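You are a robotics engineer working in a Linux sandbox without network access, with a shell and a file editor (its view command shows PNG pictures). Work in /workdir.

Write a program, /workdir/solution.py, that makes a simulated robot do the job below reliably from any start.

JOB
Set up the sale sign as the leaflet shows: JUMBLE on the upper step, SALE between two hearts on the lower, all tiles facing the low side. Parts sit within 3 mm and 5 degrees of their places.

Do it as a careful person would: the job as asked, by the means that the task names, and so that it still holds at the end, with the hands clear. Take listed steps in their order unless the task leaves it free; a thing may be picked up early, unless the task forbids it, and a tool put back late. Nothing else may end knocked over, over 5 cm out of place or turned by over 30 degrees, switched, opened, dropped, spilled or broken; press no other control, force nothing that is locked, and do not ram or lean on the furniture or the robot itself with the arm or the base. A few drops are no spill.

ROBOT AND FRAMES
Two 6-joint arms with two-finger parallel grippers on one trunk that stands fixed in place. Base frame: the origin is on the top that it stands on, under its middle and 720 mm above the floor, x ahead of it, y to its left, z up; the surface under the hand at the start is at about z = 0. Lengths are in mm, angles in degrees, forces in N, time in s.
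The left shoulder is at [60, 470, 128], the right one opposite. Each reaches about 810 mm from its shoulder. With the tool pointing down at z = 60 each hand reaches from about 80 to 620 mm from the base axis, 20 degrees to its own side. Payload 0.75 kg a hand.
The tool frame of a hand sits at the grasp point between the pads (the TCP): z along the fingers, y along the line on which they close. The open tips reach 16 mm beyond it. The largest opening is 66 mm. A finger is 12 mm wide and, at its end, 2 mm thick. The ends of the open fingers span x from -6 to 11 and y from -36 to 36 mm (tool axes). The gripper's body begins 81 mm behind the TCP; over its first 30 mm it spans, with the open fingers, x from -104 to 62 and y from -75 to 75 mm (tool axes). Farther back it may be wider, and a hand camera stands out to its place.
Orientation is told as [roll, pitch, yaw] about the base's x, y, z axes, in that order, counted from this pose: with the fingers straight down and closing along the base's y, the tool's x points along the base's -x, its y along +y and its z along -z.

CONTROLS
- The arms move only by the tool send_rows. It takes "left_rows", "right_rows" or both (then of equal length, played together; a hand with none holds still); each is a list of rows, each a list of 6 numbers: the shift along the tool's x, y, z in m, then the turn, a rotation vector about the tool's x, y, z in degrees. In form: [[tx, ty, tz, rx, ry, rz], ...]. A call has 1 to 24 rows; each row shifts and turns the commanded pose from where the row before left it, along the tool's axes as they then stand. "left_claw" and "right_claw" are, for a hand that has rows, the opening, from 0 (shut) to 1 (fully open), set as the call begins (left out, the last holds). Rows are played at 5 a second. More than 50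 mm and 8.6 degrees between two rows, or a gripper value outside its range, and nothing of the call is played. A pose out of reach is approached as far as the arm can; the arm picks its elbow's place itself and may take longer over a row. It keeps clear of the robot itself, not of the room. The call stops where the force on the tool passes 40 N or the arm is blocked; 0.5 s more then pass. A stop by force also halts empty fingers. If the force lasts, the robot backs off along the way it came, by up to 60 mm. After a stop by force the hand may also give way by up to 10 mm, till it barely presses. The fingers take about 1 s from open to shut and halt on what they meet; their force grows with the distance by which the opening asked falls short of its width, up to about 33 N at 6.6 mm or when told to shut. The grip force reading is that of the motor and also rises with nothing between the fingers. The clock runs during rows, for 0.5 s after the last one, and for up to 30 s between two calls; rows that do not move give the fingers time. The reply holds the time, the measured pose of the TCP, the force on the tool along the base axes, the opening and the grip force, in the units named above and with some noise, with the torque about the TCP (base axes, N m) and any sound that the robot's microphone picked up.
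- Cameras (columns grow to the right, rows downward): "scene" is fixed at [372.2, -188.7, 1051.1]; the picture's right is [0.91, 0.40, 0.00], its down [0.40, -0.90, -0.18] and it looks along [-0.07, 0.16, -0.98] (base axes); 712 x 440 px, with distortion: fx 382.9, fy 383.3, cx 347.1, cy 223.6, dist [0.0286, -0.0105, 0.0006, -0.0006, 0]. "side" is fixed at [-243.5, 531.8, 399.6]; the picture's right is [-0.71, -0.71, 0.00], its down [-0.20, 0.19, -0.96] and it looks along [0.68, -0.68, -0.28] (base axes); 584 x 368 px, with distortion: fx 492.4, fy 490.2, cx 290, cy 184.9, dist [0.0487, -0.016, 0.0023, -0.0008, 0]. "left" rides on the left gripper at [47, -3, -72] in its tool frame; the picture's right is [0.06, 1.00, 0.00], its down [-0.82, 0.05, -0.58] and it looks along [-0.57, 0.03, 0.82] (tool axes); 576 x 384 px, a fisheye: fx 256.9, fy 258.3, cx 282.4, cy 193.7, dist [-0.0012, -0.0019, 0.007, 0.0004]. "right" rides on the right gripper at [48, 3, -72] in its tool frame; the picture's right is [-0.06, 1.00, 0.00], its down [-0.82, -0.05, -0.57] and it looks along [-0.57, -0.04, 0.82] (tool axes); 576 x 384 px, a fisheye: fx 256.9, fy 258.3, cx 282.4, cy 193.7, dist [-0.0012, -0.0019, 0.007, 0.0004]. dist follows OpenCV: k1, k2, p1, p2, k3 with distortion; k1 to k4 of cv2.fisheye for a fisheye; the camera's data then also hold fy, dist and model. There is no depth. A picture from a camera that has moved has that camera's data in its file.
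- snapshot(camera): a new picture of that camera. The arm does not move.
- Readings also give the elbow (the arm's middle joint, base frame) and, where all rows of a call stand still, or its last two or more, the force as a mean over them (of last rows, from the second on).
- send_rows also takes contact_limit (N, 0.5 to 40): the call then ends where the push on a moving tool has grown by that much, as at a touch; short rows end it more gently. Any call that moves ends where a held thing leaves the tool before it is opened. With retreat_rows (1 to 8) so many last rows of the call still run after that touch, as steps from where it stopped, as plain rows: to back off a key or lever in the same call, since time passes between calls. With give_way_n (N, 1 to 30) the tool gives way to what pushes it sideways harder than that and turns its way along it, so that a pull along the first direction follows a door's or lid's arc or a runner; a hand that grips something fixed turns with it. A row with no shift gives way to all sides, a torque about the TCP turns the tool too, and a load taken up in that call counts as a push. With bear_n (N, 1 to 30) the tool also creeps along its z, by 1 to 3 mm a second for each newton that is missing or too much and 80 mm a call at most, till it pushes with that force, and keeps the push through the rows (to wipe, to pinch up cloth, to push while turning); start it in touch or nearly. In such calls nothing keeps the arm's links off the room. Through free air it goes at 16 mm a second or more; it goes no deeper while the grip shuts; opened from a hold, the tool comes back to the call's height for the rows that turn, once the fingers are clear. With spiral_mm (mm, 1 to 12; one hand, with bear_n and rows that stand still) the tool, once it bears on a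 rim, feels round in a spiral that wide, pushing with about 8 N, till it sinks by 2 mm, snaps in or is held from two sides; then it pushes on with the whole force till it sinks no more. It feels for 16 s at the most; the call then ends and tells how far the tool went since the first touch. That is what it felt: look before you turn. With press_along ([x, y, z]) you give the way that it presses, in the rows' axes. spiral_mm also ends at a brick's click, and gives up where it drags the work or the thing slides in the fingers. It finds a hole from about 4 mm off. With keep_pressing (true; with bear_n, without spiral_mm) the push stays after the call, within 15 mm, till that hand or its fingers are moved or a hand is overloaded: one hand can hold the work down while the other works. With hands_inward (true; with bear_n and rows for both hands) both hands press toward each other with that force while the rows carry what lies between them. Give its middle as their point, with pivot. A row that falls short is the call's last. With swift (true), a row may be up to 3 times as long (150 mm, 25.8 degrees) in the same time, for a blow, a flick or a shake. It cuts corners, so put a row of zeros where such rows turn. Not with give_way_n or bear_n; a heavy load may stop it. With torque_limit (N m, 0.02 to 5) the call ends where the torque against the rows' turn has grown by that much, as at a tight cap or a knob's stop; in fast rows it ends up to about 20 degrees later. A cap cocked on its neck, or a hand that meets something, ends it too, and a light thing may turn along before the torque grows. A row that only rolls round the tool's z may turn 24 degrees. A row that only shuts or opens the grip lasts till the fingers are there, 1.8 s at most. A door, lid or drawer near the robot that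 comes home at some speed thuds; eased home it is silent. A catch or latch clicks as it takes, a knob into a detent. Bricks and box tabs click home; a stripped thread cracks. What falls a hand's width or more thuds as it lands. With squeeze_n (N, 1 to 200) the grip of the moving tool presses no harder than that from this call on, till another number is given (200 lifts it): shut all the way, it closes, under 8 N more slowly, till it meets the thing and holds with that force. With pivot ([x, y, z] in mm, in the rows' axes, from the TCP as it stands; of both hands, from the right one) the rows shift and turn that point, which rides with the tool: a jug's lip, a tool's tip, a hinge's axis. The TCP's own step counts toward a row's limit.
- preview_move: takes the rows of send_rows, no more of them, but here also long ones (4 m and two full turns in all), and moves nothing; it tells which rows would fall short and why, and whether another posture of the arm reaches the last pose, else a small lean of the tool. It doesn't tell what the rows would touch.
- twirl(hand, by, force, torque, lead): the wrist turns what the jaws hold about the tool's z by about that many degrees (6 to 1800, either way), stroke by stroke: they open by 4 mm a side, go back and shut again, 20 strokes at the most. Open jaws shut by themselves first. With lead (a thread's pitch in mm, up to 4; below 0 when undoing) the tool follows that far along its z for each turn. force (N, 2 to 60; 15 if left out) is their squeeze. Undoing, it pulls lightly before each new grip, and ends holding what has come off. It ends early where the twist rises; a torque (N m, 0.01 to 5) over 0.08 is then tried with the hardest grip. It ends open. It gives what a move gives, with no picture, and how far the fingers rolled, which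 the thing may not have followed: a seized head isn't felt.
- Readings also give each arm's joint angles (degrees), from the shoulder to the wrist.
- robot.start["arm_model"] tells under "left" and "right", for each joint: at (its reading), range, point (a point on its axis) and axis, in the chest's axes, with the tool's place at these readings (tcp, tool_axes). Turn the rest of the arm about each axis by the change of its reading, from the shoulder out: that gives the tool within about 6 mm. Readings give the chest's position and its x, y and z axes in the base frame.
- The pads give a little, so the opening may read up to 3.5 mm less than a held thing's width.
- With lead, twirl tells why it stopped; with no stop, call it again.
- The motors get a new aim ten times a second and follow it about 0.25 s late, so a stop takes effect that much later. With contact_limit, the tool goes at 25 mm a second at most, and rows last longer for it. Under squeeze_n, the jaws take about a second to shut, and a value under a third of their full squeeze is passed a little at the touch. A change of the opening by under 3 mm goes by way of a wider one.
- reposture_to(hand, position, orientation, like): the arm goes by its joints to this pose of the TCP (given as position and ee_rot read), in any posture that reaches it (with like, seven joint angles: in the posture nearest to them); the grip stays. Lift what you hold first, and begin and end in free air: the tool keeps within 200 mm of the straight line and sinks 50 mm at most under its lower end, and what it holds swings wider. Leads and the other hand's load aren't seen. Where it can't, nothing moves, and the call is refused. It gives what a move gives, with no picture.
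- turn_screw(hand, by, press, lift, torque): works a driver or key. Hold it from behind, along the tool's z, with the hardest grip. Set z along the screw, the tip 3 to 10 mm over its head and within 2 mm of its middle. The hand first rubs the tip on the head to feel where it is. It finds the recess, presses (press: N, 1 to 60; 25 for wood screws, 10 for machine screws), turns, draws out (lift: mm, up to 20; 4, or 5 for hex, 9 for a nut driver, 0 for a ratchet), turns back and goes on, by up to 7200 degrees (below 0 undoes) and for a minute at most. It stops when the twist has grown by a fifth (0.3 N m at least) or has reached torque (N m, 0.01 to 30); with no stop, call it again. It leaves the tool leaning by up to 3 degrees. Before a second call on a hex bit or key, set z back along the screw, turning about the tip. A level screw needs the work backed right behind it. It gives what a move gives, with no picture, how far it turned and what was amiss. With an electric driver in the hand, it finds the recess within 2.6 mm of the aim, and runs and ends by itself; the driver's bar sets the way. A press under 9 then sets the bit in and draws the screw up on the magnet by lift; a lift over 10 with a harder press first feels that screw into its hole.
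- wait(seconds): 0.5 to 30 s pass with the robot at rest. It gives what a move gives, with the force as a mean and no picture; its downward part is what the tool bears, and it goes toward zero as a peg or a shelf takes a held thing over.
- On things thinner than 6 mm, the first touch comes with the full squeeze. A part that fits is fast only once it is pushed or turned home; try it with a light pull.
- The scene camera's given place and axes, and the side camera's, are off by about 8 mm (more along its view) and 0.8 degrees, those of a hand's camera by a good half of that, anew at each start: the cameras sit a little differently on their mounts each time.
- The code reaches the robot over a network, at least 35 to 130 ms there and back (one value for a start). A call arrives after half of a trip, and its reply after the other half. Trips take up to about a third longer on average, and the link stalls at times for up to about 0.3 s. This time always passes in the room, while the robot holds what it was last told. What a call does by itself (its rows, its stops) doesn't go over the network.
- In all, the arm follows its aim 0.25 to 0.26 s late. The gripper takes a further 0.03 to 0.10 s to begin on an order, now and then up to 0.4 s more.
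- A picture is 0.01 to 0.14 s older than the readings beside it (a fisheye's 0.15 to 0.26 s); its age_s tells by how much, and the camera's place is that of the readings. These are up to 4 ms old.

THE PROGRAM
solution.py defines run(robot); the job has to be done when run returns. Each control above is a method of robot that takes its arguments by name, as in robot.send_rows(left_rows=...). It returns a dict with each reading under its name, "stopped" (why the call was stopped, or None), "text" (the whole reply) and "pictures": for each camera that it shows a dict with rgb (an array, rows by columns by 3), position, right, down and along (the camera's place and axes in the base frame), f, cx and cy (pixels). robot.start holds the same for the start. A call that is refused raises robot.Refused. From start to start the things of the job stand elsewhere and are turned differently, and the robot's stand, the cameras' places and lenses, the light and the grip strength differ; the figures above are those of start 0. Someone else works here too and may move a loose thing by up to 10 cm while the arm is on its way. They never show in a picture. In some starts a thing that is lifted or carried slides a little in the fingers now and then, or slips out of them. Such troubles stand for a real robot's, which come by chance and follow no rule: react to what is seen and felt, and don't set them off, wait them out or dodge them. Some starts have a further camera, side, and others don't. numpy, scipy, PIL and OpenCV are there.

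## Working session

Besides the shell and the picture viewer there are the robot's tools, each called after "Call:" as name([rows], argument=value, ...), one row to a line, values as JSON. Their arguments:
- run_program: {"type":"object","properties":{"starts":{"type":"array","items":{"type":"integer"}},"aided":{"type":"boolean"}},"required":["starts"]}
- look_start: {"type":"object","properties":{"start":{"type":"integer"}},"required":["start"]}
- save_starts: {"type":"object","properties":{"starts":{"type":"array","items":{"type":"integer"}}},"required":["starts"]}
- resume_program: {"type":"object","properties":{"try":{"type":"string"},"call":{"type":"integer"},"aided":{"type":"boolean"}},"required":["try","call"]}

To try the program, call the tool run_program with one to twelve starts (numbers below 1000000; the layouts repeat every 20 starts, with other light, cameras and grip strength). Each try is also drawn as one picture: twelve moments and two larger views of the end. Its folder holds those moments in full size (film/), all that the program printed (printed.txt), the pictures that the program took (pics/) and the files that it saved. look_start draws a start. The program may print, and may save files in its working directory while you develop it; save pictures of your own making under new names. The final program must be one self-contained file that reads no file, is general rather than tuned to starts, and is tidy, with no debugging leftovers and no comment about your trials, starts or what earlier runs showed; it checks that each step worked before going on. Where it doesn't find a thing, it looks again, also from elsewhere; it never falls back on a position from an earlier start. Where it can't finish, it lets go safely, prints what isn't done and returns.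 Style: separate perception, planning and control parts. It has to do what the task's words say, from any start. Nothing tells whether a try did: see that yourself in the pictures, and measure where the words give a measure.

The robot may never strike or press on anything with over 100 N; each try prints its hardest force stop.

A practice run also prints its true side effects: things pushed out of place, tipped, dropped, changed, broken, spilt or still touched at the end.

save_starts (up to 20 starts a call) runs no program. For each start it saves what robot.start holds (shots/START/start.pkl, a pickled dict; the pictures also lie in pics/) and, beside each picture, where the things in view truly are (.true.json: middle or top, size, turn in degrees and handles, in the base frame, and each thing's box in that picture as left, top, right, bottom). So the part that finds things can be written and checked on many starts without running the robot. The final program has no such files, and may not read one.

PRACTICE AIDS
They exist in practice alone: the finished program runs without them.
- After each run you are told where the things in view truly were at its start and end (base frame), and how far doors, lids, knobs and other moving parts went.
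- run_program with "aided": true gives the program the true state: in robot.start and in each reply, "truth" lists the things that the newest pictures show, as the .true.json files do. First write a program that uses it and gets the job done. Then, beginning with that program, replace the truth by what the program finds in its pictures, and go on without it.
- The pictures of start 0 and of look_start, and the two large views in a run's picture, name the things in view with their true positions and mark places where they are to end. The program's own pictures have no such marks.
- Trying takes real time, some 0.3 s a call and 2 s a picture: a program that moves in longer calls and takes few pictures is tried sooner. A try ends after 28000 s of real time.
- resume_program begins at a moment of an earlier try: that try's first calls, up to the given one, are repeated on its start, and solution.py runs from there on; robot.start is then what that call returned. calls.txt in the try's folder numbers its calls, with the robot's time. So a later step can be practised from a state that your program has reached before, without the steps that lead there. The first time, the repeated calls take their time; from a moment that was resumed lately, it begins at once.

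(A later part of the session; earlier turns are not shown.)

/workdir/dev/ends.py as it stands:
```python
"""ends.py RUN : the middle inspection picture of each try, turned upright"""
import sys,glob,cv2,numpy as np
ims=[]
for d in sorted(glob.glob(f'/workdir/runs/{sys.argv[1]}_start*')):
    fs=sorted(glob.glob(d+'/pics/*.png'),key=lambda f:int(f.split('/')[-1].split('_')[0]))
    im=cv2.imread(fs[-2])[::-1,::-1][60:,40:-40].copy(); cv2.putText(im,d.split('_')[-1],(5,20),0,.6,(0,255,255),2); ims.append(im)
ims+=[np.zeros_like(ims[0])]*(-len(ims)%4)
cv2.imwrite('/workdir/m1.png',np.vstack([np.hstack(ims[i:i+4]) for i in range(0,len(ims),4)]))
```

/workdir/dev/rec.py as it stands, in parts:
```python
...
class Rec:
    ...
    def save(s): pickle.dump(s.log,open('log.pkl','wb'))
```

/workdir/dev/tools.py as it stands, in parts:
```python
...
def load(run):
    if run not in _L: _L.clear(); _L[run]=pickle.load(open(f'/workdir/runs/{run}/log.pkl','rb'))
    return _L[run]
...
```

View /workdir/m1.png

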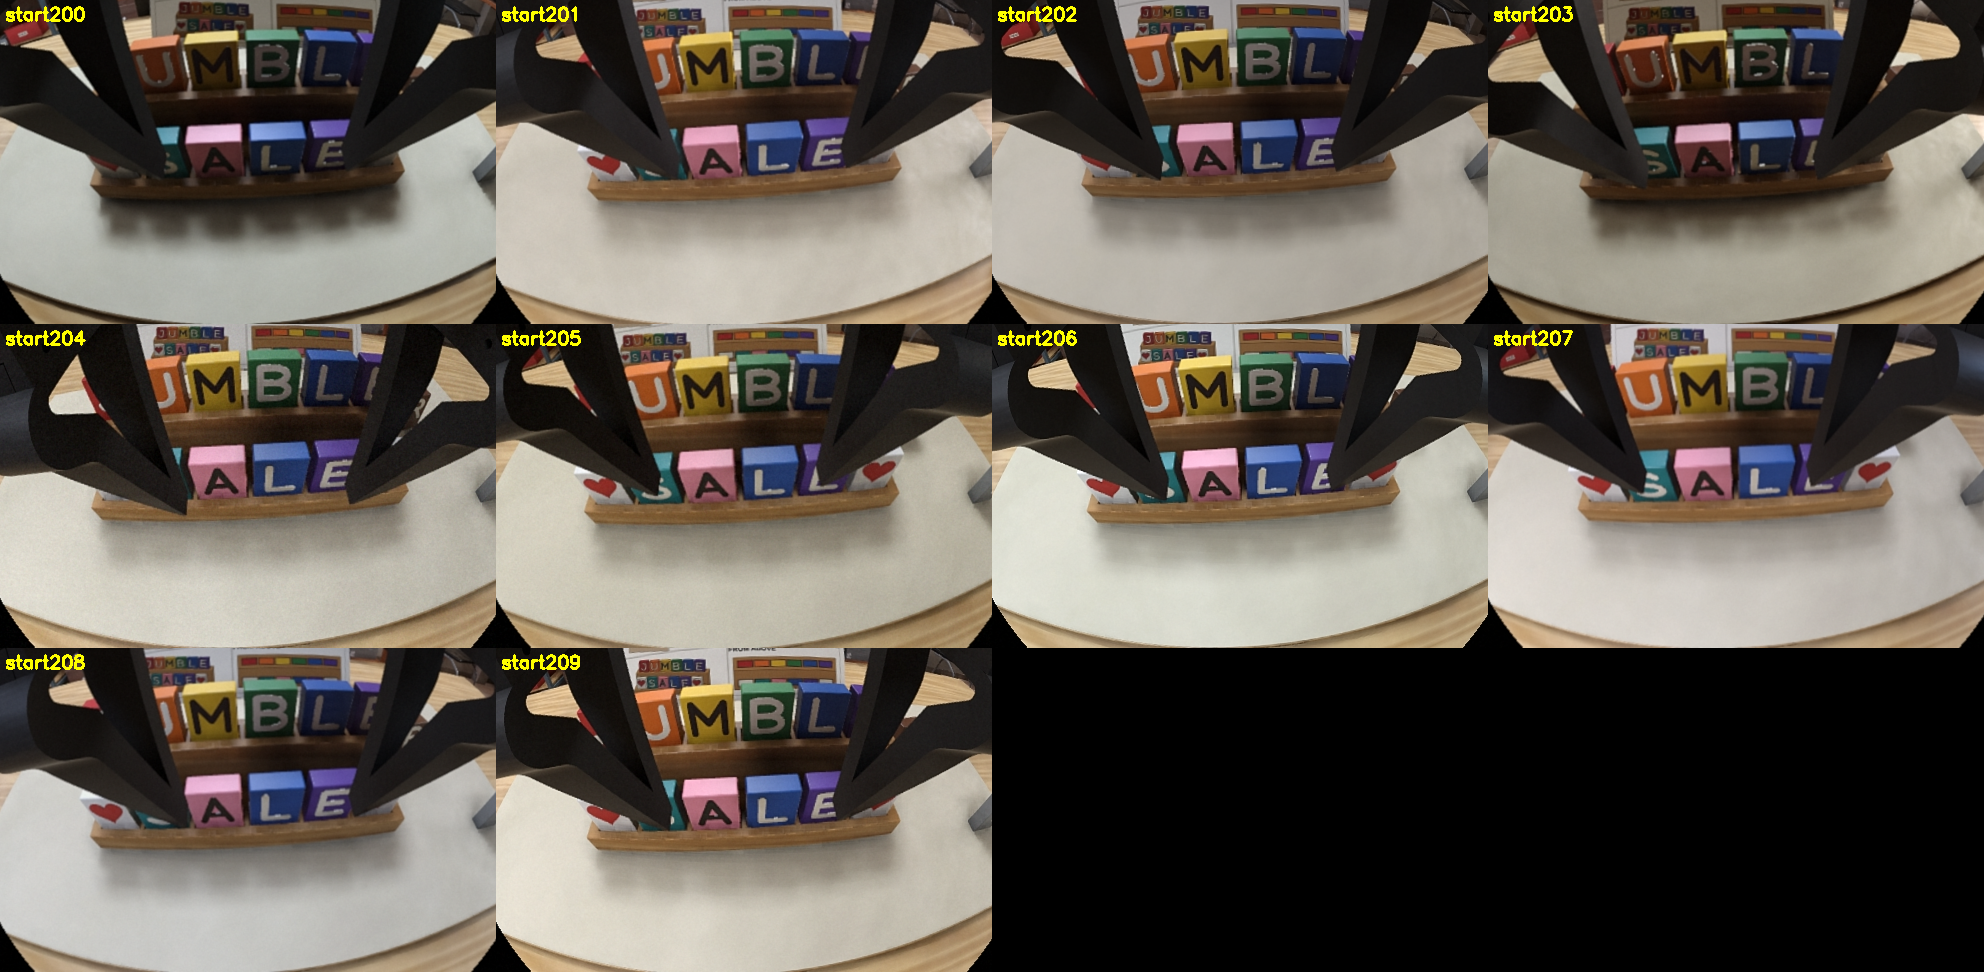

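Call:
run_program(starts=[210,211,212,213,214,215,216,217,218,219], aided=false)

```text
start 210: the program ran to its end; ended at 674 s after 454 calls; force stops 0; side effects: none; picture: runs/022_start210/film.png
truly, at the start (base frame, mm): red letter tile middle [525.0, 108.0, 42.0], turned -99.0 degrees; orange letter tile middle [395.0, -415.0, 42.0], turned -88.0 degrees; yellow letter tile middle [361.0, -348.0, 42.0], turned 53.0 degrees; green letter tile middle [480.0, 195.0, 42.0], turned -86.0 degrees; blue letter tile middle [251.0, -339.0, 42.0], turned -31.0 degrees; purple letter tile middle [270.0, 108.0, 42.0], turned -106.0 degrees; heart tile middle [311.0, 208.0, 42.0], turned -174.0 degrees; teal letter tile middle [355.0, 108.0, 42.0], turned -78.0 degrees; pink letter tile middle [472.0, -429.0, 42.0], turned -126.0 degrees; blue letter tile middle [512.0, -349.0, 42.0], turned -64.0 degrees; purple letter tile middle [440.0, 108.0, 42.0], turned -72.0 degrees; heart tile middle [394.0, 213.0, 42.0], turned -146.0 degrees; stepped sign stand middle [368.0, -110.0, 51.0], turned -90.0 degrees; cream job board middle [395.0, -110.0, 6.0], turned -90.0 degrees; brown letter tile middle [440.0, -328.0, 42.0], turned -78.0 degrees; grey letter tile middle [310.0, -415.0, 42.0], turned -91.0 degrees
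truly, at the end (base frame, mm): red letter tile middle [395.0, 10.0, 106.0], turned -90.0 degrees; orange letter tile middle [395.0, -38.0, 106.0], turned -90.0 degrees; yellow letter tile middle [395.0, -86.0, 106.0], turned -90.0 degrees; green letter tile middle [395.0, -134.0, 106.0], turned -90.0 degrees; blue letter tile middle [395.0, -182.0, 106.0], turned -90.0 degrees; purple letter tile middle [339.0, -182.0, 56.0], turned -90.0 degrees; heart tile middle [339.0, 10.0, 56.0], turned -90.0 degrees; teal letter tile middle [339.0, -38.0, 56.0], turned -90.0 degrees; pink letter tile middle [339.0, -86.0, 56.0], turned -90.0 degrees; blue letter tile middle [339.0, -134.0, 56.0], turned -90.0 degrees; purple letter tile middle [395.0, -230.0, 106.0], turned -90.0 degrees; heart tile middle [339.0, -230.0, 56.0], turned -90.0 degrees; grey letter tile middle [310.0, -415.0, 42.0], turned -91.0 degrees; brown letter tile middle [440.0, -328.0, 42.0], turned -78.0 degrees; stepped sign stand middle [367.0, -110.0, 51.0], turned -90.0 degrees; cream job board middle [395.0, -110.0, 6.0], turned -90.0 degrees
The sign is set up.

start 211: the program ran to its end; ended at 672 s after 446 calls; force stops 0; side effects: none; picture: runs/022_start211/film.png
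truly, at the start (base frame, mm): red letter tile middle [544.0, 77.0, 42.0], turned -150.0 degrees; orange letter tile middle [395.0, -465.0, 42.0], turned -88.0 degrees; yellow letter tile middle [355.0, -378.0, 42.0], turned -95.0 degrees; green letter tile middle [480.0, 145.0, 42.0], turned -86.0 degrees; blue letter tile middle [270.0, -378.0, 42.0], turned -85.0 degrees; purple letter tile middle [270.0, 58.0, 42.0], turned -106.0 degrees; heart tile middle [297.0, 159.0, 42.0], turned 44.0 degrees; teal letter tile middle [355.0, 58.0, 42.0], turned -78.0 degrees; pink letter tile middle [480.0, -465.0, 42.0], turned -99.0 degrees; blue letter tile middle [525.0, -378.0, 42.0], turned -100.0 degrees; purple letter tile middle [440.0, 58.0, 42.0], turned -72.0 degrees; heart tile middle [395.0, 145.0, 42.0], turned -91.0 degrees; stepped sign stand middle [367.0, -160.0, 51.0], turned -90.0 degrees; cream job board middle [395.0, -160.0, 6.0], turned -90.0 degrees; brown letter tile middle [440.0, -378.0, 42.0], turned -78.0 degrees; grey letter tile middle [310.0, -465.0, 42.0], turned -91.0 degrees
truly, at the end (base frame, mm): red letter tile middle [395.0, -41.0, 106.0], turned -90.0 degrees; orange letter tile middle [395.0, -89.0, 106.0], turned -90.0 degrees; yellow letter tile middle [395.0, -136.0, 106.0], turned -90.0 degrees; green letter tile middle [395.0, -184.0, 106.0], turned -90.0 degrees; blue letter tile middle [395.0, -232.0, 106.0], turned -90.0 degrees; purple letter tile middle [339.0, -233.0, 56.0], turned -90.0 degrees; heart tile middle [339.0, -280.0, 56.0], turned -90.0 degrees; teal letter tile middle [339.0, -89.0, 56.0], turned -90.0 degrees; pink letter tile middle [338.0, -137.0, 56.0], turned -90.0 degrees; blue letter tile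 middle [338.0, -185.0, 56.0], turned -90.0 degrees; purple letter tile middle [395.0, -280.0, 106.0], turned -90.0 degrees; heart tile middle [339.0, -40.0, 56.0], turned -90.0 degrees; grey letter tile middle [310.0, -465.0, 42.0], turned -91.0 degrees; brown letter tile middle [440.0, -378.0, 42.0], turned -78.0 degrees; stepped sign stand middle [367.0, -160.0, 51.0], turned -90.0 degrees; cream job board middle [395.0, -160.0, 6.0], turned -90.0 degrees
The sign is set up.

start 212: the program ran to its end; ended at 684 s after 456 calls; force stops 0; side effects: none; picture: runs/022_start212/film.png
truly, at the start (base frame, mm): red letter tile middle [475.0, 58.0, 42.0], turned -99.0 degrees; orange letter tile middle [339.0, -447.0, 42.0], turned -92.0 degrees; yellow letter tile middle [305.0, -378.0, 42.0], turned -95.0 degrees; green letter tile middle [430.0, 145.0, 42.0], turned -86.0 degrees; blue letter tile middle [220.0, -378.0, 42.0], turned -85.0 degrees; purple letter tile middle [220.0, 58.0, 42.0], turned -106.0 degrees; heart tile middle [248.0, 143.0, 42.0], turned -109.0 degrees; teal letter tile middle [305.0, 58.0, 42.0], turned -78.0 degrees; pink letter tile middle [437.0, -454.0, 42.0], turned 30.0 degrees; blue letter tile middle [475.0, -378.0, 42.0], turned -100.0 degrees; purple letter tile middle [390.0, 58.0, 42.0], turned -72.0 degrees; heart tile middle [345.0, 145.0, 42.0], turned -91.0 degrees; stepped sign stand middle [317.0, -160.0, 51.0], turned -90.0 degrees; cream job board middle [345.0, -160.0, 6.0], turned -90.0 degrees; brown letter tile middle [390.0, -378.0, 42.0], turned -78.0 degrees; grey letter tile middle [260.0, -465.0, 42.0], turned -91.0 degrees
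truly, at the end (base frame, mm): red letter tile middle [345.0, -40.0, 106.0], turned -90.0 degrees; orange letter tile middle [345.0, -88.0, 106.0], turned -90.0 degrees; yellow letter tile middle [345.0, -136.0, 106.0], turned -90.0 degrees; green letter tile middle [345.0, -184.0, 106.0], turned -90.0 degrees; blue letter tile middle [345.0, -232.0, 106.0], turned -90.0 degrees; purple letter tile middle [289.0, -232.0, 56.0], turned -90.0 degrees; heart tile middle [289.0, -280.0, 56.0], turned -90.0 degrees; teal letter tile middle [289.0, -88.0, 56.0], turned -90.0 degrees; pink letter tile middle [289.0, -136.0, 56.0], turned -90.0 degrees; blue letter tile middle [289.0, -184.0, 56.0], turned -90.0 degrees; purple letter tile middle [345.0, -280.0, 106.0], turned -90.0 degrees; heart tile middle [289.0, -40.0, 56.0], turned -90.0 degrees; grey letter tile middle [260.0, -465.0, 42.0], turned -91.0 degrees; brown letter tile middle [390.0, -378.0, 42.0], turned -78.0 degrees; stepped sign stand middle [317.0, -160.0, 51.0], turned -90.0 degrees; cream job board middle [345.0, -160.0, 6.0], turned -90.0 degrees
The sign is set up.

start 213: the program ran to its end; ended at 702 s after 470 calls; force stops 0; side effects: none; picture: runs/022_start213/film.png
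truly, at the start (base frame, mm): red letter tile middle [525.0, 108.0, 42.0], turned -99.0 degrees; orange letter tile middle [395.0, -415.0, 42.0], turned -88.0 degrees; yellow letter tile middle [355.0, -328.0, 42.0], turned -95.0 degrees; green letter tile middle [480.0, 195.0, 42.0], turned -86.0 degrees; blue letter tile middle [270.0, -328.0, 42.0], turned -85.0 degrees; purple letter tile middle [288.0, 124.0, 42.0], turned 0.0 degrees; heart tile middle [313.0, 182.0, 42.0], turned 77.0 degrees; teal letter tile middle [355.0, 108.0, 42.0], turned -78.0 degrees; pink letter tile middle [472.0, -434.0, 42.0], turned 47.0 degrees; blue letter tile middle [525.0, -328.0, 42.0], turned -100.0 degrees; purple letter tile middle [440.0, 108.0, 42.0], turned -72.0 degrees; heart tile middle [395.0, 195.0, 42.0], turned -91.0 degrees; stepped sign stand middle [367.0, -110.0, 51.0], turned -90.0 degrees; cream job board middle [395.0, -110.0, 6.0], turned -90.0 degrees; brown letter tile middle [440.0, -328.0, 42.0], turned -78.0 degrees; grey letter tile middle [310.0, -415.0, 42.0], turned -91.0 degrees
truly, at the end (base frame, mm): red letter tile middle [395.0, 10.0, 106.0], turned -90.0 degrees; orange letter tile middle [395.0, -38.0, 106.0], turned -90.0 degrees; yellow letter tile middle [395.0, -86.0, 106.0], turned -90.0 degrees; green letter tile middle [395.0, -134.0, 106.0], turned -90.0 degrees; blue letter tile middle [395.0, -182.0, 106.0], turned -90.0 degrees; purple letter tile middle [339.0, -182.0, 56.0], turned -90.0 degrees; heart tile middle [339.0, 10.0, 56.0], turned -90.0 degrees; teal letter tile middle [339.0, -38.0, 56.0], turned -90.0 degrees; pink letter tile middle [339.0, -86.0, 56.0], turned -90.0 degrees; blue letter tile middle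 [339.0, -134.0, 56.0], turned -90.0 degrees; purple letter tile middle [395.0, -230.0, 106.0], turned -90.0 degrees; heart tile middle [339.0, -230.0, 56.0], turned -90.0 degrees; grey letter tile middle [310.0, -415.0, 42.0], turned -91.0 degrees; brown letter tile middle [440.0, -328.0, 42.0], turned -78.0 degrees; stepped sign stand middle [367.0, -110.0, 51.0], turned -90.0 degrees; cream job board middle [395.0, -110.0, 6.0], turned -90.0 degrees
The sign is set up.

start 214: the program ran to its end; ended at 713 s after 470 calls; force stops 0; side effects: none; picture: runs/022_start214/film.png
truly, at the start (base frame, mm): red letter tile middle [475.0, 108.0, 42.0], turned -99.0 degrees; orange letter tile middle [345.0, -415.0, 42.0], turned -88.0 degrees; yellow letter tile middle [305.0, -328.0, 42.0], turned -95.0 degrees; green letter tile middle [430.0, 179.0, 42.0], turned -144.0 degrees; blue letter tile middle [220.0, -328.0, 42.0], turned -85.0 degrees; purple letter tile middle [203.0, 93.0, 42.0], turned 129.0 degrees; heart tile middle [260.0, 195.0, 42.0], turned -108.0 degrees; teal letter tile middle [305.0, 108.0, 42.0], turned -78.0 degrees; pink letter tile middle [430.0, -415.0, 42.0], turned -99.0 degrees; blue letter tile middle [475.0, -328.0, 42.0], turned -100.0 degrees; purple letter tile middle [390.0, 108.0, 42.0], turned -72.0 degrees; heart tile middle [330.0, 175.0, 42.0], turned 53.0 degrees; stepped sign stand middle [317.0, -110.0, 51.0], turned -90.0 degrees; cream job board middle [345.0, -110.0, 6.0], turned -90.0 degrees; brown letter tile middle [390.0, -328.0, 42.0], turned -78.0 degrees; sale sign leaflet middle [640.0, -110.0, 133.0], turned -90.0 degrees
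truly, at the end (base frame, mm): red letter tile middle [345.0, 10.0, 106.0], turned -90.0 degrees; orange letter tile middle [345.0, -38.0, 106.0], turned -90.0 degrees; yellow letter tile middle [345.0, -86.0, 106.0], turned -90.0 degrees; green letter tile middle [345.0, -134.0, 106.0], turned -90.0 degrees; blue letter tile middle [345.0, -182.0, 106.0], turned -90.0 degrees; purple letter tile middle [289.0, -182.0, 56.0], turned -90.0 degrees; heart tile middle [289.0, -230.0, 56.0], turned -90.0 degrees; teal letter tile middle [289.0, -39.0, 56.0], turned -90.0 degrees; pink letter tile middle [289.0, -86.0, 56.0], turned -90.0 degrees; blue letter tile middle [289.0, -134.0, 56.0], turned -90.0 degrees; purple letter tile middle [345.0, -230.0, 106.0], turned -90.0 degrees; heart tile middle [289.0, 10.0, 56.0], turned -90.0 degrees; grey letter tile middle [260.0, -415.0, 42.0], turned -91.0 degrees; brown letter tile middle [390.0, -328.0, 42.0], turned -78.0 degrees; stepped sign stand middle [317.0, -110.0, 51.0], turned -90.0 degrees; cream job board middle [345.0, -110.0, 6.0], turned -90.0 degrees
The sign is set up.

start 215: the program ran to its end; ended at 673 s after 452 calls; force stops 0; side effects: none; picture: runs/022_start215/film.png
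truly, at the start (base frame, mm): red letter tile middle [525.0, 108.0, 42.0], turned -99.0 degrees; orange letter tile middle [395.0, -415.0, 42.0], turned -88.0 degrees; yellow letter tile middle [355.0, -328.0, 42.0], turned -95.0 degrees; green letter tile middle [480.0, 195.0, 42.0], turned -86.0 degrees; blue letter tile middle [266.0, -346.0, 42.0], turned -100.0 degrees; purple letter tile middle [270.0, 108.0, 42.0], turned -106.0 degrees; heart tile middle [310.0, 195.0, 42.0], turned -108.0 degrees; teal letter tile middle [340.0, 98.0, 42.0], turned 41.0 degrees; pink letter tile middle [470.0, -412.0, 42.0], turned -2.0 degrees; blue letter tile middle [525.0, -328.0, 42.0], turned -100.0 degrees; purple letter tile middle [440.0, 108.0, 42.0], turned -72.0 degrees; heart tile middle [395.0, 195.0, 42.0], turned -91.0 degrees; stepped sign stand middle [367.0, -110.0, 51.0], turned -90.0 degrees; cream job board middle [395.0, -110.0, 6.0], turned -90.0 degrees; brown letter tile middle [440.0, -328.0, 42.0], turned -78.0 degrees; grey letter tile middle [310.0, -415.0, 42.0], turned -91.0 degrees
truly, at the end (base frame, mm): red letter tile middle [395.0, 10.0, 106.0], turned -90.0 degrees; orange letter tile middle [395.0, -38.0, 106.0], turned -90.0 degrees; yellow letter tile middle [395.0, -86.0, 106.0], turned -90.0 degrees; green letter tile middle [395.0, -134.0, 106.0], turned -90.0 degrees; blue letter tile middle [395.0, -182.0, 106.0], turned -90.0 degrees; purple letter tile middle [339.0, -182.0, 56.0], turned -90.0 degrees; heart tile middle [339.0, -230.0, 56.0], turned -90.0 degrees; teal letter tile middle [339.0, -38.0, 56.0], turned -90.0 degrees; pink letter tile middle [339.0, -86.0, 56.0], turned -90.0 degrees; blue letter tile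 middle [339.0, -134.0, 56.0], turned -90.0 degrees; purple letter tile middle [395.0, -230.0, 106.0], turned -90.0 degrees; heart tile middle [339.0, 10.0, 56.0], turned -90.0 degrees; grey letter tile middle [310.0, -415.0, 42.0], turned -91.0 degrees; brown letter tile middle [440.0, -328.0, 42.0], turned -78.0 degrees; stepped sign stand middle [367.0, -110.0, 51.0], turned -90.0 degrees; cream job board middle [395.0, -110.0, 6.0], turned -90.0 degrees
The sign is set up.

start 216: the program ran to its end; ended at 705 s after 460 calls; force stops 0; side effects: none; picture: runs/022_start216/film.png
truly, at the start (base frame, mm): red letter tile middle [475.0, 108.0, 42.0], turned -99.0 degrees; orange letter tile middle [345.0, -415.0, 42.0], turned -88.0 degrees; yellow letter tile middle [305.0, -328.0, 42.0], turned -95.0 degrees; green letter tile middle [430.0, 195.0, 42.0], turned -86.0 degrees; blue letter tile middle [220.0, -328.0, 42.0], turned -85.0 degrees; purple letter tile middle [220.0, 108.0, 42.0], turned -106.0 degrees; heart tile middle [260.0, 195.0, 42.0], turned -108.0 degrees; teal letter tile middle [305.0, 108.0, 42.0], turned -78.0 degrees; pink letter tile middle [430.0, -415.0, 42.0], turned -99.0 degrees; blue letter tile middle [486.0, -322.0, 42.0], turned 35.0 degrees; purple letter tile middle [390.0, 108.0, 42.0], turned -72.0 degrees; heart tile middle [345.0, 195.0, 42.0], turned -91.0 degrees; stepped sign stand middle [317.0, -110.0, 51.0], turned -90.0 degrees; cream job board middle [345.0, -110.0, 6.0], turned -90.0 degrees; brown letter tile middle [390.0, -328.0, 42.0], turned -78.0 degrees; grey letter tile middle [260.0, -415.0, 42.0], turned -91.0 degrees
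truly, at the end (base frame, mm): red letter tile middle [345.0, 10.0, 106.0], turned -90.0 degrees; orange letter tile middle [345.0, -38.0, 106.0], turned -90.0 degrees; yellow letter tile middle [345.0, -86.0, 106.0], turned -90.0 degrees; green letter tile middle [345.0, -134.0, 106.0], turned -90.0 degrees; blue letter tile middle [345.0, -182.0, 106.0], turned -90.0 degrees; purple letter tile middle [289.0, -182.0, 56.0], turned -90.0 degrees; heart tile middle [289.0, -230.0, 56.0], turned -90.0 degrees; teal letter tile middle [289.0, -38.0, 56.0], turned -90.0 degrees; pink letter tile middle [289.0, -87.0, 56.0], turned -90.0 degrees; blue letter tile middle [289.0, -134.0, 56.0], turned -90.0 degrees; purple letter tile middle [345.0, -230.0, 106.0], turned -90.0 degrees; heart tile middle [289.0, 10.0, 56.0], turned -90.0 degrees; grey letter tile middle [260.0, -415.0, 42.0], turned -91.0 degrees; brown letter tile middle [390.0, -328.0, 42.0], turned -78.0 degrees; stepped sign stand middle [317.0, -110.0, 51.0], turned -90.0 degrees; cream job board middle [345.0, -110.0, 6.0], turned -90.0 degrees
Mishap: the tile did not get down to the board
The sign is set up.

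start 217: the program ran to its end; ended at 677 s after 466 calls; force stops 0; side effects: none; picture: runs/022_start217/film.png
truly, at the start (base frame, mm): red letter tile middle [525.0, 108.0, 42.0], turned -99.0 degrees; orange letter tile middle [395.0, -415.0, 42.0], turned -88.0 degrees; yellow letter tile middle [355.0, -328.0, 42.0], turned -95.0 degrees; green letter tile middle [469.0, 186.0, 42.0], turned 11.0 degrees; blue letter tile middle [256.0, -320.0, 42.0], turned -169.0 degrees; purple letter tile middle [251.0, 127.0, 42.0], turned -125.0 degrees; heart tile middle [310.0, 195.0, 42.0], turned -108.0 degrees; teal letter tile middle [355.0, 108.0, 42.0], turned -78.0 degrees; pink letter tile middle [480.0, -415.0, 42.0], turned -99.0 degrees; blue letter tile middle [525.0, -328.0, 42.0], turned -100.0 degrees; purple letter tile middle [432.0, 125.0, 42.0], turned 52.0 degrees; heart tile middle [395.0, 195.0, 42.0], turned -91.0 degrees; stepped sign stand middle [367.0, -110.0, 51.0], turned -90.0 degrees; cream job board middle [395.0, -110.0, 6.0], turned -90.0 degrees; brown letter tile middle [440.0, -328.0, 42.0], turned -78.0 degrees; grey letter tile middle [310.0, -415.0, 42.0], turned -91.0 degrees
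truly, at the end (base frame, mm): red letter tile middle [394.0, 10.0, 106.0], turned -90.0 degrees; orange letter tile middle [395.0, -39.0, 106.0], turned -90.0 degrees; yellow letter tile middle [395.0, -87.0, 106.0], turned -90.0 degrees; green letter tile middle [395.0, -134.0, 106.0], turned -90.0 degrees; blue letter tile middle [395.0, -183.0, 106.0], turned -90.0 degrees; purple letter tile middle [339.0, -183.0, 56.0], turned -90.0 degrees; heart tile middle [339.0, -231.0, 56.0], turned -90.0 degrees; teal letter tile middle [339.0, -39.0, 56.0], turned -90.0 degrees; pink letter tile middle [339.0, -87.0, 56.0], turned -90.0 degrees; blue letter tile middle [339.0, -135.0, 56.0], turned -90.0 degrees; purple letter tile middle [395.0, -231.0, 106.0], turned -90.0 degrees; heart tile middle [338.0, 9.0, 56.0], turned -89.0 degrees; grey letter tile middle [310.0, -415.0, 42.0], turned -91.0 degrees; brown letter tile middle [440.0, -328.0, 42.0], turned -78.0 degrees; stepped sign stand middle [367.0, -111.0, 51.0], turned -90.0 degrees; cream job board middle [395.0, -110.0, 6.0], turned -90.0 degrees
The sign is set up.

start 218: the program ran to its end; ended at 736 s after 488 calls; force stops 0; side effects: none; picture: runs/022_start218/film.png
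truly, at the start (base frame, mm): red letter tile middle [541.0, 89.0, 42.0], turned 74.0 degrees; orange letter tile middle [395.0, -415.0, 42.0], turned -88.0 degrees; yellow letter tile middle [355.0, -328.0, 42.0], turned -95.0 degrees; green letter tile middle [480.0, 195.0, 42.0], turned -86.0 degrees; blue letter tile middle [270.0, -328.0, 42.0], turned -85.0 degrees; purple letter tile middle [270.0, 108.0, 42.0], turned -106.0 degrees; heart tile middle [310.0, 195.0, 42.0], turned -108.0 degrees; teal letter tile middle [355.0, 108.0, 42.0], turned -78.0 degrees; pink letter tile middle [495.0, -433.0, 42.0], turned -95.0 degrees; blue letter tile middle [525.0, -328.0, 42.0], turned -100.0 degrees; purple letter tile middle [440.0, 108.0, 42.0], turned -72.0 degrees; heart tile middle [413.0, 194.0, 42.0], turned -178.0 degrees; stepped sign stand middle [367.0, -110.0, 51.0], turned -90.0 degrees; cream job board middle [395.0, -110.0, 6.0], turned -90.0 degrees; brown letter tile middle [440.0, -328.0, 42.0], turned -78.0 degrees; grey letter tile middle [310.0, -415.0, 42.0], turned -91.0 degrees
truly, at the end (base frame, mm): red letter tile middle [395.0, 10.0, 106.0], turned -90.0 degrees; orange letter tile middle [395.0, -38.0, 106.0], turned -90.0 degrees; yellow letter tile middle [395.0, -86.0, 106.0], turned -90.0 degrees; green letter tile middle [395.0, -135.0, 106.0], turned -90.0 degrees; blue letter tile middle [395.0, -182.0, 106.0], turned -90.0 degrees; purple letter tile middle [339.0, -182.0, 56.0], turned -90.0 degrees; heart tile middle [339.0, -230.0, 56.0], turned -90.0 degrees; teal letter tile middle [339.0, -38.0, 56.0], turned -90.0 degrees; pink letter tile middle [339.0, -87.0, 56.0], turned -90.0 degrees; blue letter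 tile middle [339.0, -134.0, 56.0], turned -90.0 degrees; purple letter tile middle [395.0, -230.0, 106.0], turned -89.0 degrees; heart tile middle [339.0, 10.0, 56.0], turned -90.0 degrees; grey letter tile middle [310.0, -415.0, 42.0], turned -91.0 degrees; brown letter tile middle [440.0, -328.0, 42.0], turned -78.0 degrees; stepped sign stand middle [367.0, -110.0, 51.0], turned -90.0 degrees; cream job board middle [395.0, -110.0, 6.0], turned -90.0 degrees
The sign is set up.

start 219: the program ran to its end; ended at 745 s after 487 calls; force stops 0; side effects: none; picture: runs/022_start219/film.png
truly, at the start (base frame, mm): red letter tile middle [525.0, 108.0, 42.0], turned -99.0 degrees; orange letter tile middle [386.0, -435.0, 42.0], turned 160.0 degrees; yellow letter tile middle [355.0, -328.0, 42.0], turned -95.0 degrees; green letter tile middle [480.0, 195.0, 42.0], turned -86.0 degrees; blue letter tile middle [270.0, -328.0, 42.0], turned -85.0 degrees; purple letter tile middle [270.0, 108.0, 42.0], turned -106.0 degrees; heart tile middle [310.0, 195.0, 42.0], turned -108.0 degrees; teal letter tile middle [355.0, 108.0, 42.0], turned -78.0 degrees; pink letter tile middle [496.0, -432.0, 42.0], turned 15.0 degrees; blue letter tile middle [525.0, -328.0, 42.0], turned -100.0 degrees; purple letter tile middle [440.0, 108.0, 42.0], turned -72.0 degrees; heart tile middle [395.0, 210.0, 42.0], turned 164.0 degrees; stepped sign stand middle [367.0, -110.0, 51.0], turned -90.0 degrees; cream job board middle [395.0, -110.0, 6.0], turned -90.0 degrees; brown letter tile middle [440.0, -328.0, 42.0], turned -78.0 degrees; grey letter tile middle [310.0, -415.0, 42.0], turned -91.0 degrees
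truly, at the end (base frame, mm): red letter tile middle [395.0, 10.0, 106.0], turned -90.0 degrees; orange letter tile middle [395.0, -38.0, 106.0], turned -90.0 degrees; yellow letter tile middle [395.0, -86.0, 106.0], turned -90.0 degrees; green letter tile middle [395.0, -134.0, 106.0], turned -90.0 degrees; blue letter tile middle [395.0, -183.0, 106.0], turned -90.0 degrees; purple letter tile middle [339.0, -182.0, 56.0], turned -90.0 degrees; heart tile middle [339.0, 10.0, 56.0], turned -90.0 degrees; teal letter tile middle [339.0, -39.0, 56.0], turned -90.0 degrees; pink letter tile middle [339.0, -86.0, 56.0], turned -90.0 degrees; blue letter tile middle [339.0, -134.0, 56.0], turned -90.0 degrees; purple letter tile middle [395.0, -230.0, 106.0], turned -90.0 degrees; heart tile middle [339.0, -230.0, 56.0], turned -90.0 degrees; grey letter tile middle [310.0, -415.0, 42.0], turned -91.0 degrees; brown letter tile middle [440.0, -328.0, 42.0], turned -78.0 degrees; stepped sign stand middle [367.0, -110.0, 51.0], turned -90.0 degrees; cream job board middle [395.0, -110.0, 6.0], turned -90.0 degrees
The sign is set up.
```

```bash
cd /workdir; python dev/ends.py 022 && cp m1.png m2.png && python - <<'E'
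import glob,json,numpy as np
for d in ('022_start216','021_start201','021_start208'):
    fs=sorted(glob.glob(f'/workdir/runs/{d}/pics/*.png'),key=lambda f:int(f.split('/')[-1].split('_')[0]))
    print(d,len(fs)); out=[]
    for f in fs:
        try: j=json.load(open(f[:-4]+'.json'))
        except Exception: continue
        p=np.round(j['position']).astype(int); n=f.split('/')[-1][:-4]
        if 'left' in n or (d!='022_start216' and p[1]>-20): out.append(f'{n}({p[0]},{p[1]},{p[2]})')
    print(' '.join(out))
E
```

```text
022_start216 78
000_left(270,153,321) 006_left(270,153,322) 011_left(186,159,300) 015_left(376,269,308) 018_left(196,117,266) 040_left(484,164,162) 051_left(203,71,208) 147_left(425,240,171) 156_left(193,58,216) 222_left(371,151,171) 231_left(206,33,216) 270_left(341,243,171) 279_left(192,57,215) 317_left(289,164,166) 325_left(188,65,212) 338_left(204,73,209) 455_left(269,242,170) 464_left(186,49,216) 500_left(170,-12,231)
021_start201 80
000_left(258,176,322) 000_side(-282,504,416) 006_left(258,176,322) 011_left(188,156,297) 015_left(375,268,309) 018_left(195,116,262) 040_left(486,86,172) 051_left(206,46,220) 146_left(425,241,170) 156_left(195,56,212) 169_right(237,-7,169) 227_left(338,101,174) 236_left(218,43,219) 249_right(259,32,172) 275_left(342,243,169) 285_left(196,56,212) 297_right(234,-8,172) 323_left(293,154,172) 331_left(194,56,211) 343_right(235,-7,172) 420_right(206,39,156) 446_left(274,242,172) 459_left(251,152,169) 467_left(189,35,213) 479_right(168,34,173) 504_left(162,-12,230)
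021_start208 81
000_left(262,167,321) 007_left(262,167,322) 012_left(238,159,296) 016_left(430,262,310) 019_left(247,113,263) 042_left(455,111,152) 054_left(258,81,197) 068_right(191,43,149) 150_left(478,236,175) 159_left(257,26,218) 226_left(425,145,174) 234_left(257,27,216) 273_left(395,237,172) 283_left(259,58,214) 331_left(330,109,169) 339_left(258,26,218) 432_right(255,45,157) 457_left(324,236,173) 470_left(297,149,168) 478_left(237,6,216) 490_right(218,12,164) 515_left(214,-13,226)
```

View /workdir/m2.png

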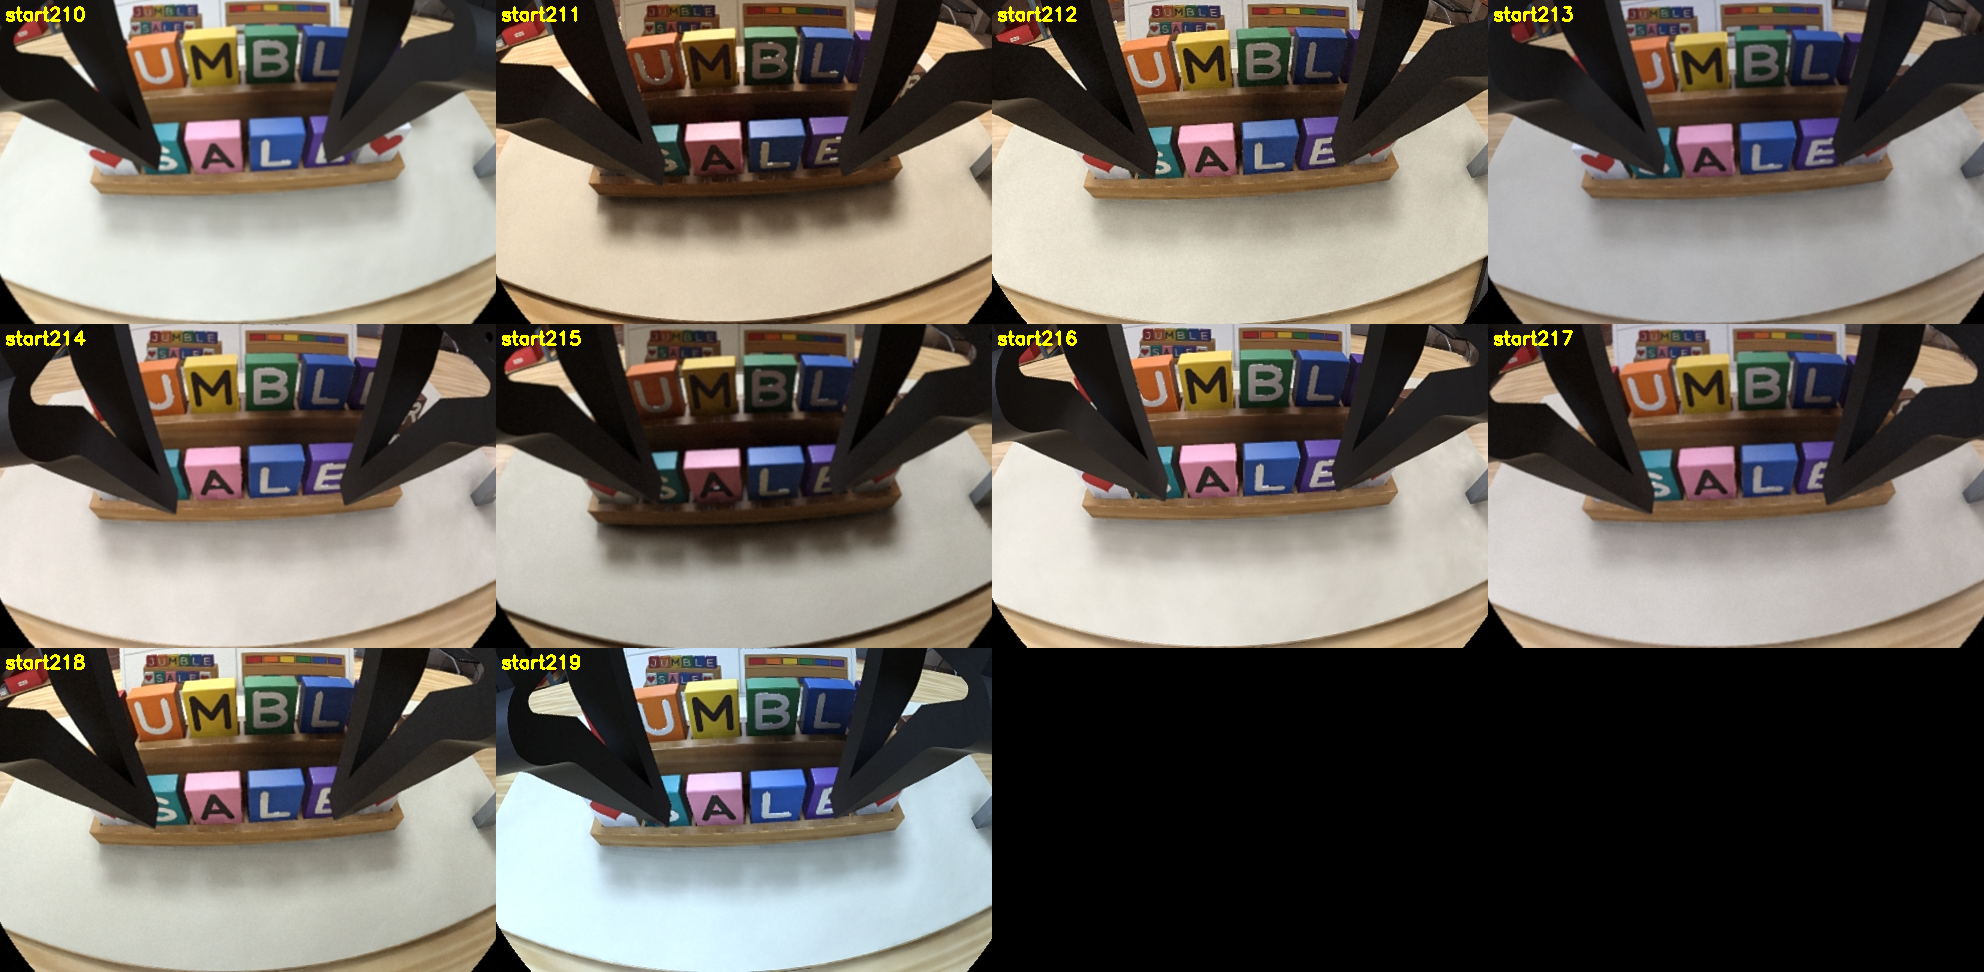

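```bash
cd /workdir && cmp solution.py dev/solution_021.py && echo same && wc -l solution.py && grep -nE "open\(|imread|pickle|np\.load|truth|imwrite" solution.py; ls -d */ | head -30; find . -type d \( -name "021_start201" -o -name "021_start208" -o -name "022_start216" \)
```

```text
same
2489 solution.py
dev/
pics/
runs/
shots/
src/
start0/
./runs/022_start216
./runs/021_start208
./runs/021_start201
```

```bash
cd /workdir && for d in $(find . -type d \( -name "021_start201" -o -name "021_start208" -o -name "022_start216" \)); do echo "== $d"; cat $d/printed.txt | tail -20; done; grep -n -B25 -A6 "things have changed round" solution.py | head -90; grep -n -B30 -A6 "did not get down to the board" solution.py | head -90
```

```text
== ./runs/022_start216
Mishap: the tile did not get down to the board
The sign is set up.
== ./runs/021_start208
Mishap: things have changed round the white tile
The sign is set up.
== ./runs/021_start201
Mishap: things have changed round the white tile
The sign is set up.
2156-            scene.note_tiles(picture, picture.middle(), 230)
2157-        scene.take_stock()
2158-        self.surveyed = True
2159-
2160-    def study(self, tile):
2161-        """Looks at the tile's broad side, from elsewhere each time: how it lies, and where face and top are."""
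2162-        normal = tile.pose[:3, 0]
2163-        if abs(normal[2]) > 0.7:
2164-            bearings, slants = np.roll(ALL_ROUND, -3 * tile.looks)[:8 if tile.looks == 0 else 4], (15, 30)
2165-        else:
2166-            offsets = np.roll([0, 25, -25, 45, -45], -2 * tile.looks)
2167-            sides = (0,) if tile.face > SURE else (0, 180)
2168-            bearings, slants = [heading(normal) + side + offset for offset in offsets for side in sides], (45, 32)
2169-        tile.looks += 1
2170-        picture = self.view(tile.pose[:3, 3], bearings, slants, 190, tile)
2171-        if picture is not None:
2172-            self.scene.note_tiles(picture, tile.pose[:3, 3], 130, tile.rests)
2173-
2174-    def confirm(self, arm, tile):
2175-        """Makes sure, from where the hand is, that the tile lies as it is thought to."""
2176-        expected = tile.pose
2177-        if tile not in self.scene.note_tiles(self.look(arm), expected[:3, 3], 110, tile.rests):
2178-            self.scene.doubt(tile, 0.7)
2179-            raise Mishap(f"the {tile.colour} tile doesn't show where it was")
2180-        if self.stand_in_doubt or angle_between(tile.pose, expected) > 20:
2181:            raise Mishap(f"things have changed round the {tile.colour} tile")
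2182-
2183-    def search(self, colour):
2184-        """Looks over the board, the likeliest places first, till the lacking tile shows."""
2185-        scene = self.scene
2186-        grid = np.array(list(itertools.product((-110, 0, 110), (-280, -140, 0, 140, 280), [BOARD_TOP + 20])))
2187-        points, near = list(place(scene.board, grid)), scene.last_seen(colour)
2277-        picture = self.look(arm)
2278-        fit = see_held_tile(picture, arm.calibration.mount, inverse(arm.grip.pose))
2279-        if fit.share < 0.5 or not arm.spans(arm.grip.width):
2280-            raise Mishap("the tile doesn't show in the fingers")
2281-        arm.grip = replace(arm.grip, pose=inverse(arm.calibration.mount @ fit.pose))
2282-        arm.tile.pose = arm.held_pose
2283-        return picture
2284-
2285-    def release(self, arm, opening):
2286-        """Lets go and rises clear of the tile."""
2287-        tile = arm.tile
2288-        tile.pose, tile.precision = arm.held_pose, 0.0
2289-        arm.set_opening(opening)
2290-        arm.tile = None
2291-        self.rise(arm, HOVER)
2292-
2293-    def set_down(self, arm, goal):
2294-        """Lays the held tile on the board, after a look that the place is still free."""
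2295-        tile, tool = arm.tile, goal @ arm.grip.pose
2296-        self.travel(arm, self.planner.within_reach(arm.hand, raised(frame(-25 * tool[:3, 0] * [1, 1, 0]) @ tool, 85)))
2297-        rests = ALL_RESTS if any(other.fallen for other in self.scene.tiles) else (UPRIGHT,)
2298-        self.scene.note_tiles(self.sight_held(arm), goal[:3, 3], 90, rests, tile)
2299-        tool = goal @ arm.grip.pose
2300-        if self.stand_in_doubt or not self.planner.is_free(goal, arm.grip, tile):
2301-            raise Mishap("the place for the tile is no longer free")
2302-        with self.planner.trying(arm.hand, tool):
2303-            self.drive(arm, raised(tool, 25))
2304-            arm.settle(raised(tool, 25), 3.0, 1)
2305-            self.go_straight(arm, raised(tool, -1), 7, touching=True)
2306-            if place(arm.held_pose, TILE_POINTS)[:, 2].min() > BOARD_TOP + 6:
2307:                raise Mishap("the tile did not get down to the board")
2308-        self.release(arm, arm.grip.opening)
2309-        tile.pose, tile.looks = laid_level(tile.pose), 0
2310-
2311-    def enter(self, arm, pocket, firmness):
2312-        """One go at the pocket; True if the tile is home. Firmness draws it harder into the corner."""
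2313-        self.travel(arm, entry_poses(self.scene.stand, pocket, ENTRY_LOOK)[0] @ arm.grip.pose)
```

```bash
cd /workdir && python3 - <<'E'
from PIL import Image, ImageDraw
import glob
items=[("021_start201","446_left"),("021_start201","459_left"),("021_start208","457_left"),("021_start208","470_left"),("022_start216","325_left"),("022_start216","338_left")]
sheet=Image.new("RGB",(576*2,384*3))
for i,(d,n) in enumerate(items):
    f=glob.glob(f"runs/{d}/pics/{n}.*")
    f=[x for x in f if not x.endswith("json")]
    im=Image.open(f[0]).convert("RGB")
    ImageDraw.Draw(im).text((5,5),d+" "+n,fill=(255,0,0))
    sheet.paste(im,((i%2)*576,(i//2)*384))
sheet.save("dev/retries_sheet.png")
E
sed -n 322,340p runs/022_start216/calls.txt | cut -c1-220
```

```text
322 482.4 s snapshot
323 483.8 s send_rows
324 485.6 s send_rows
325 487.2 s send_rows
326 488.6 s send_rows
327 490.1 s send_rows
328 491.2 s wait
329 491.3 s snapshot
330 493.2 s send_rows
331 497.0 s send_rows
332 499.1 s send_rows
333 500.1 s wait
334 500.2 s snapshot
335 502.0 s send_rows
336 503.2 s send_rows
337 504.4 s send_rows
338 507.5 s send_rows
339 511.3 s send_rows
340 512.5 s send_rows
```

View /workdir/dev/retries_sheet.png

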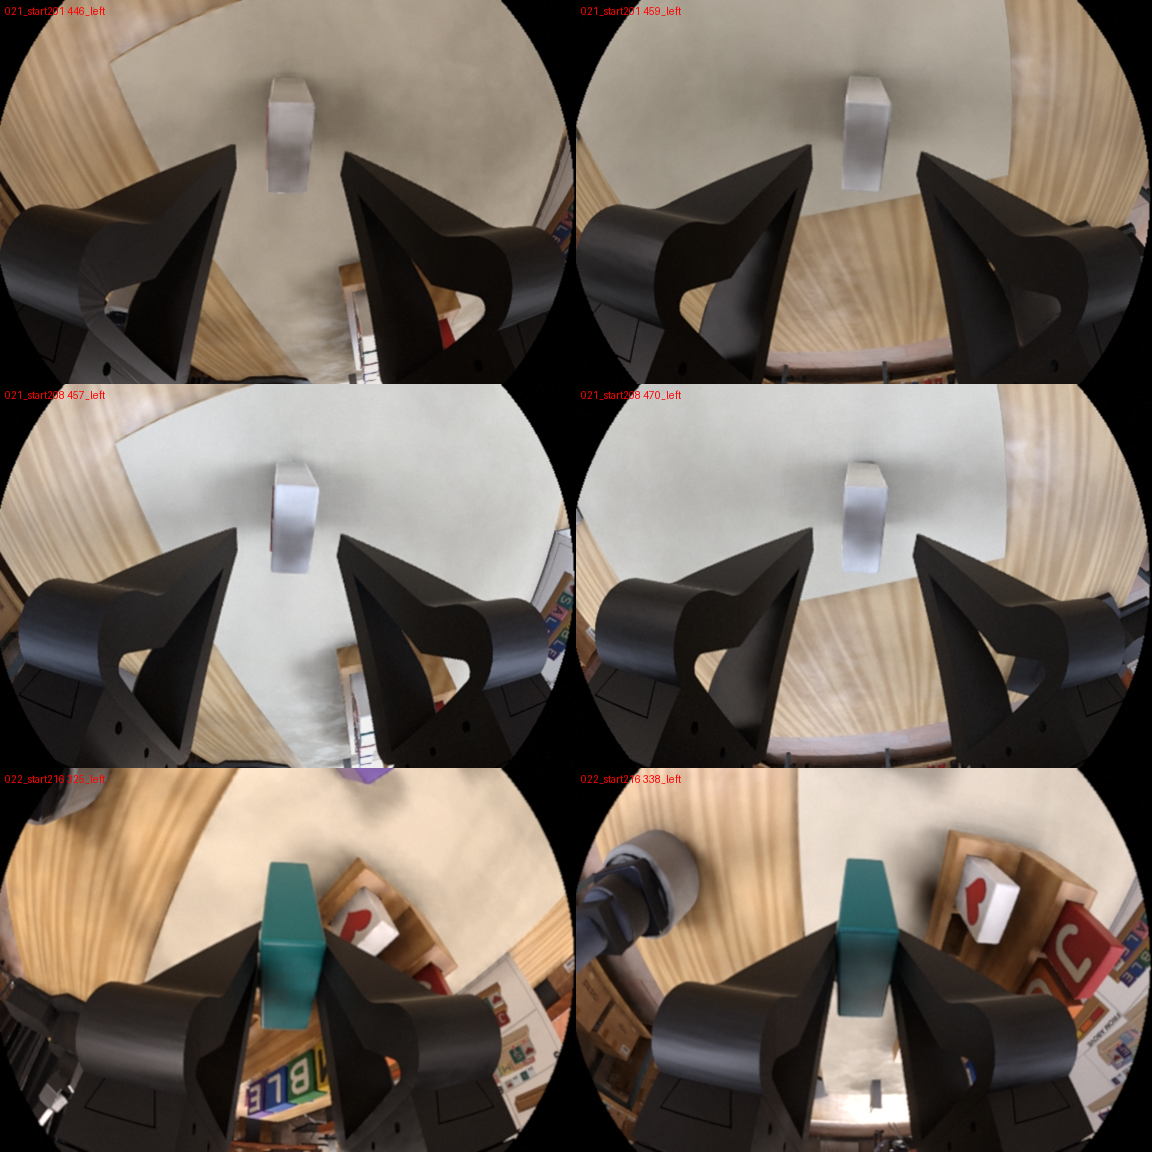

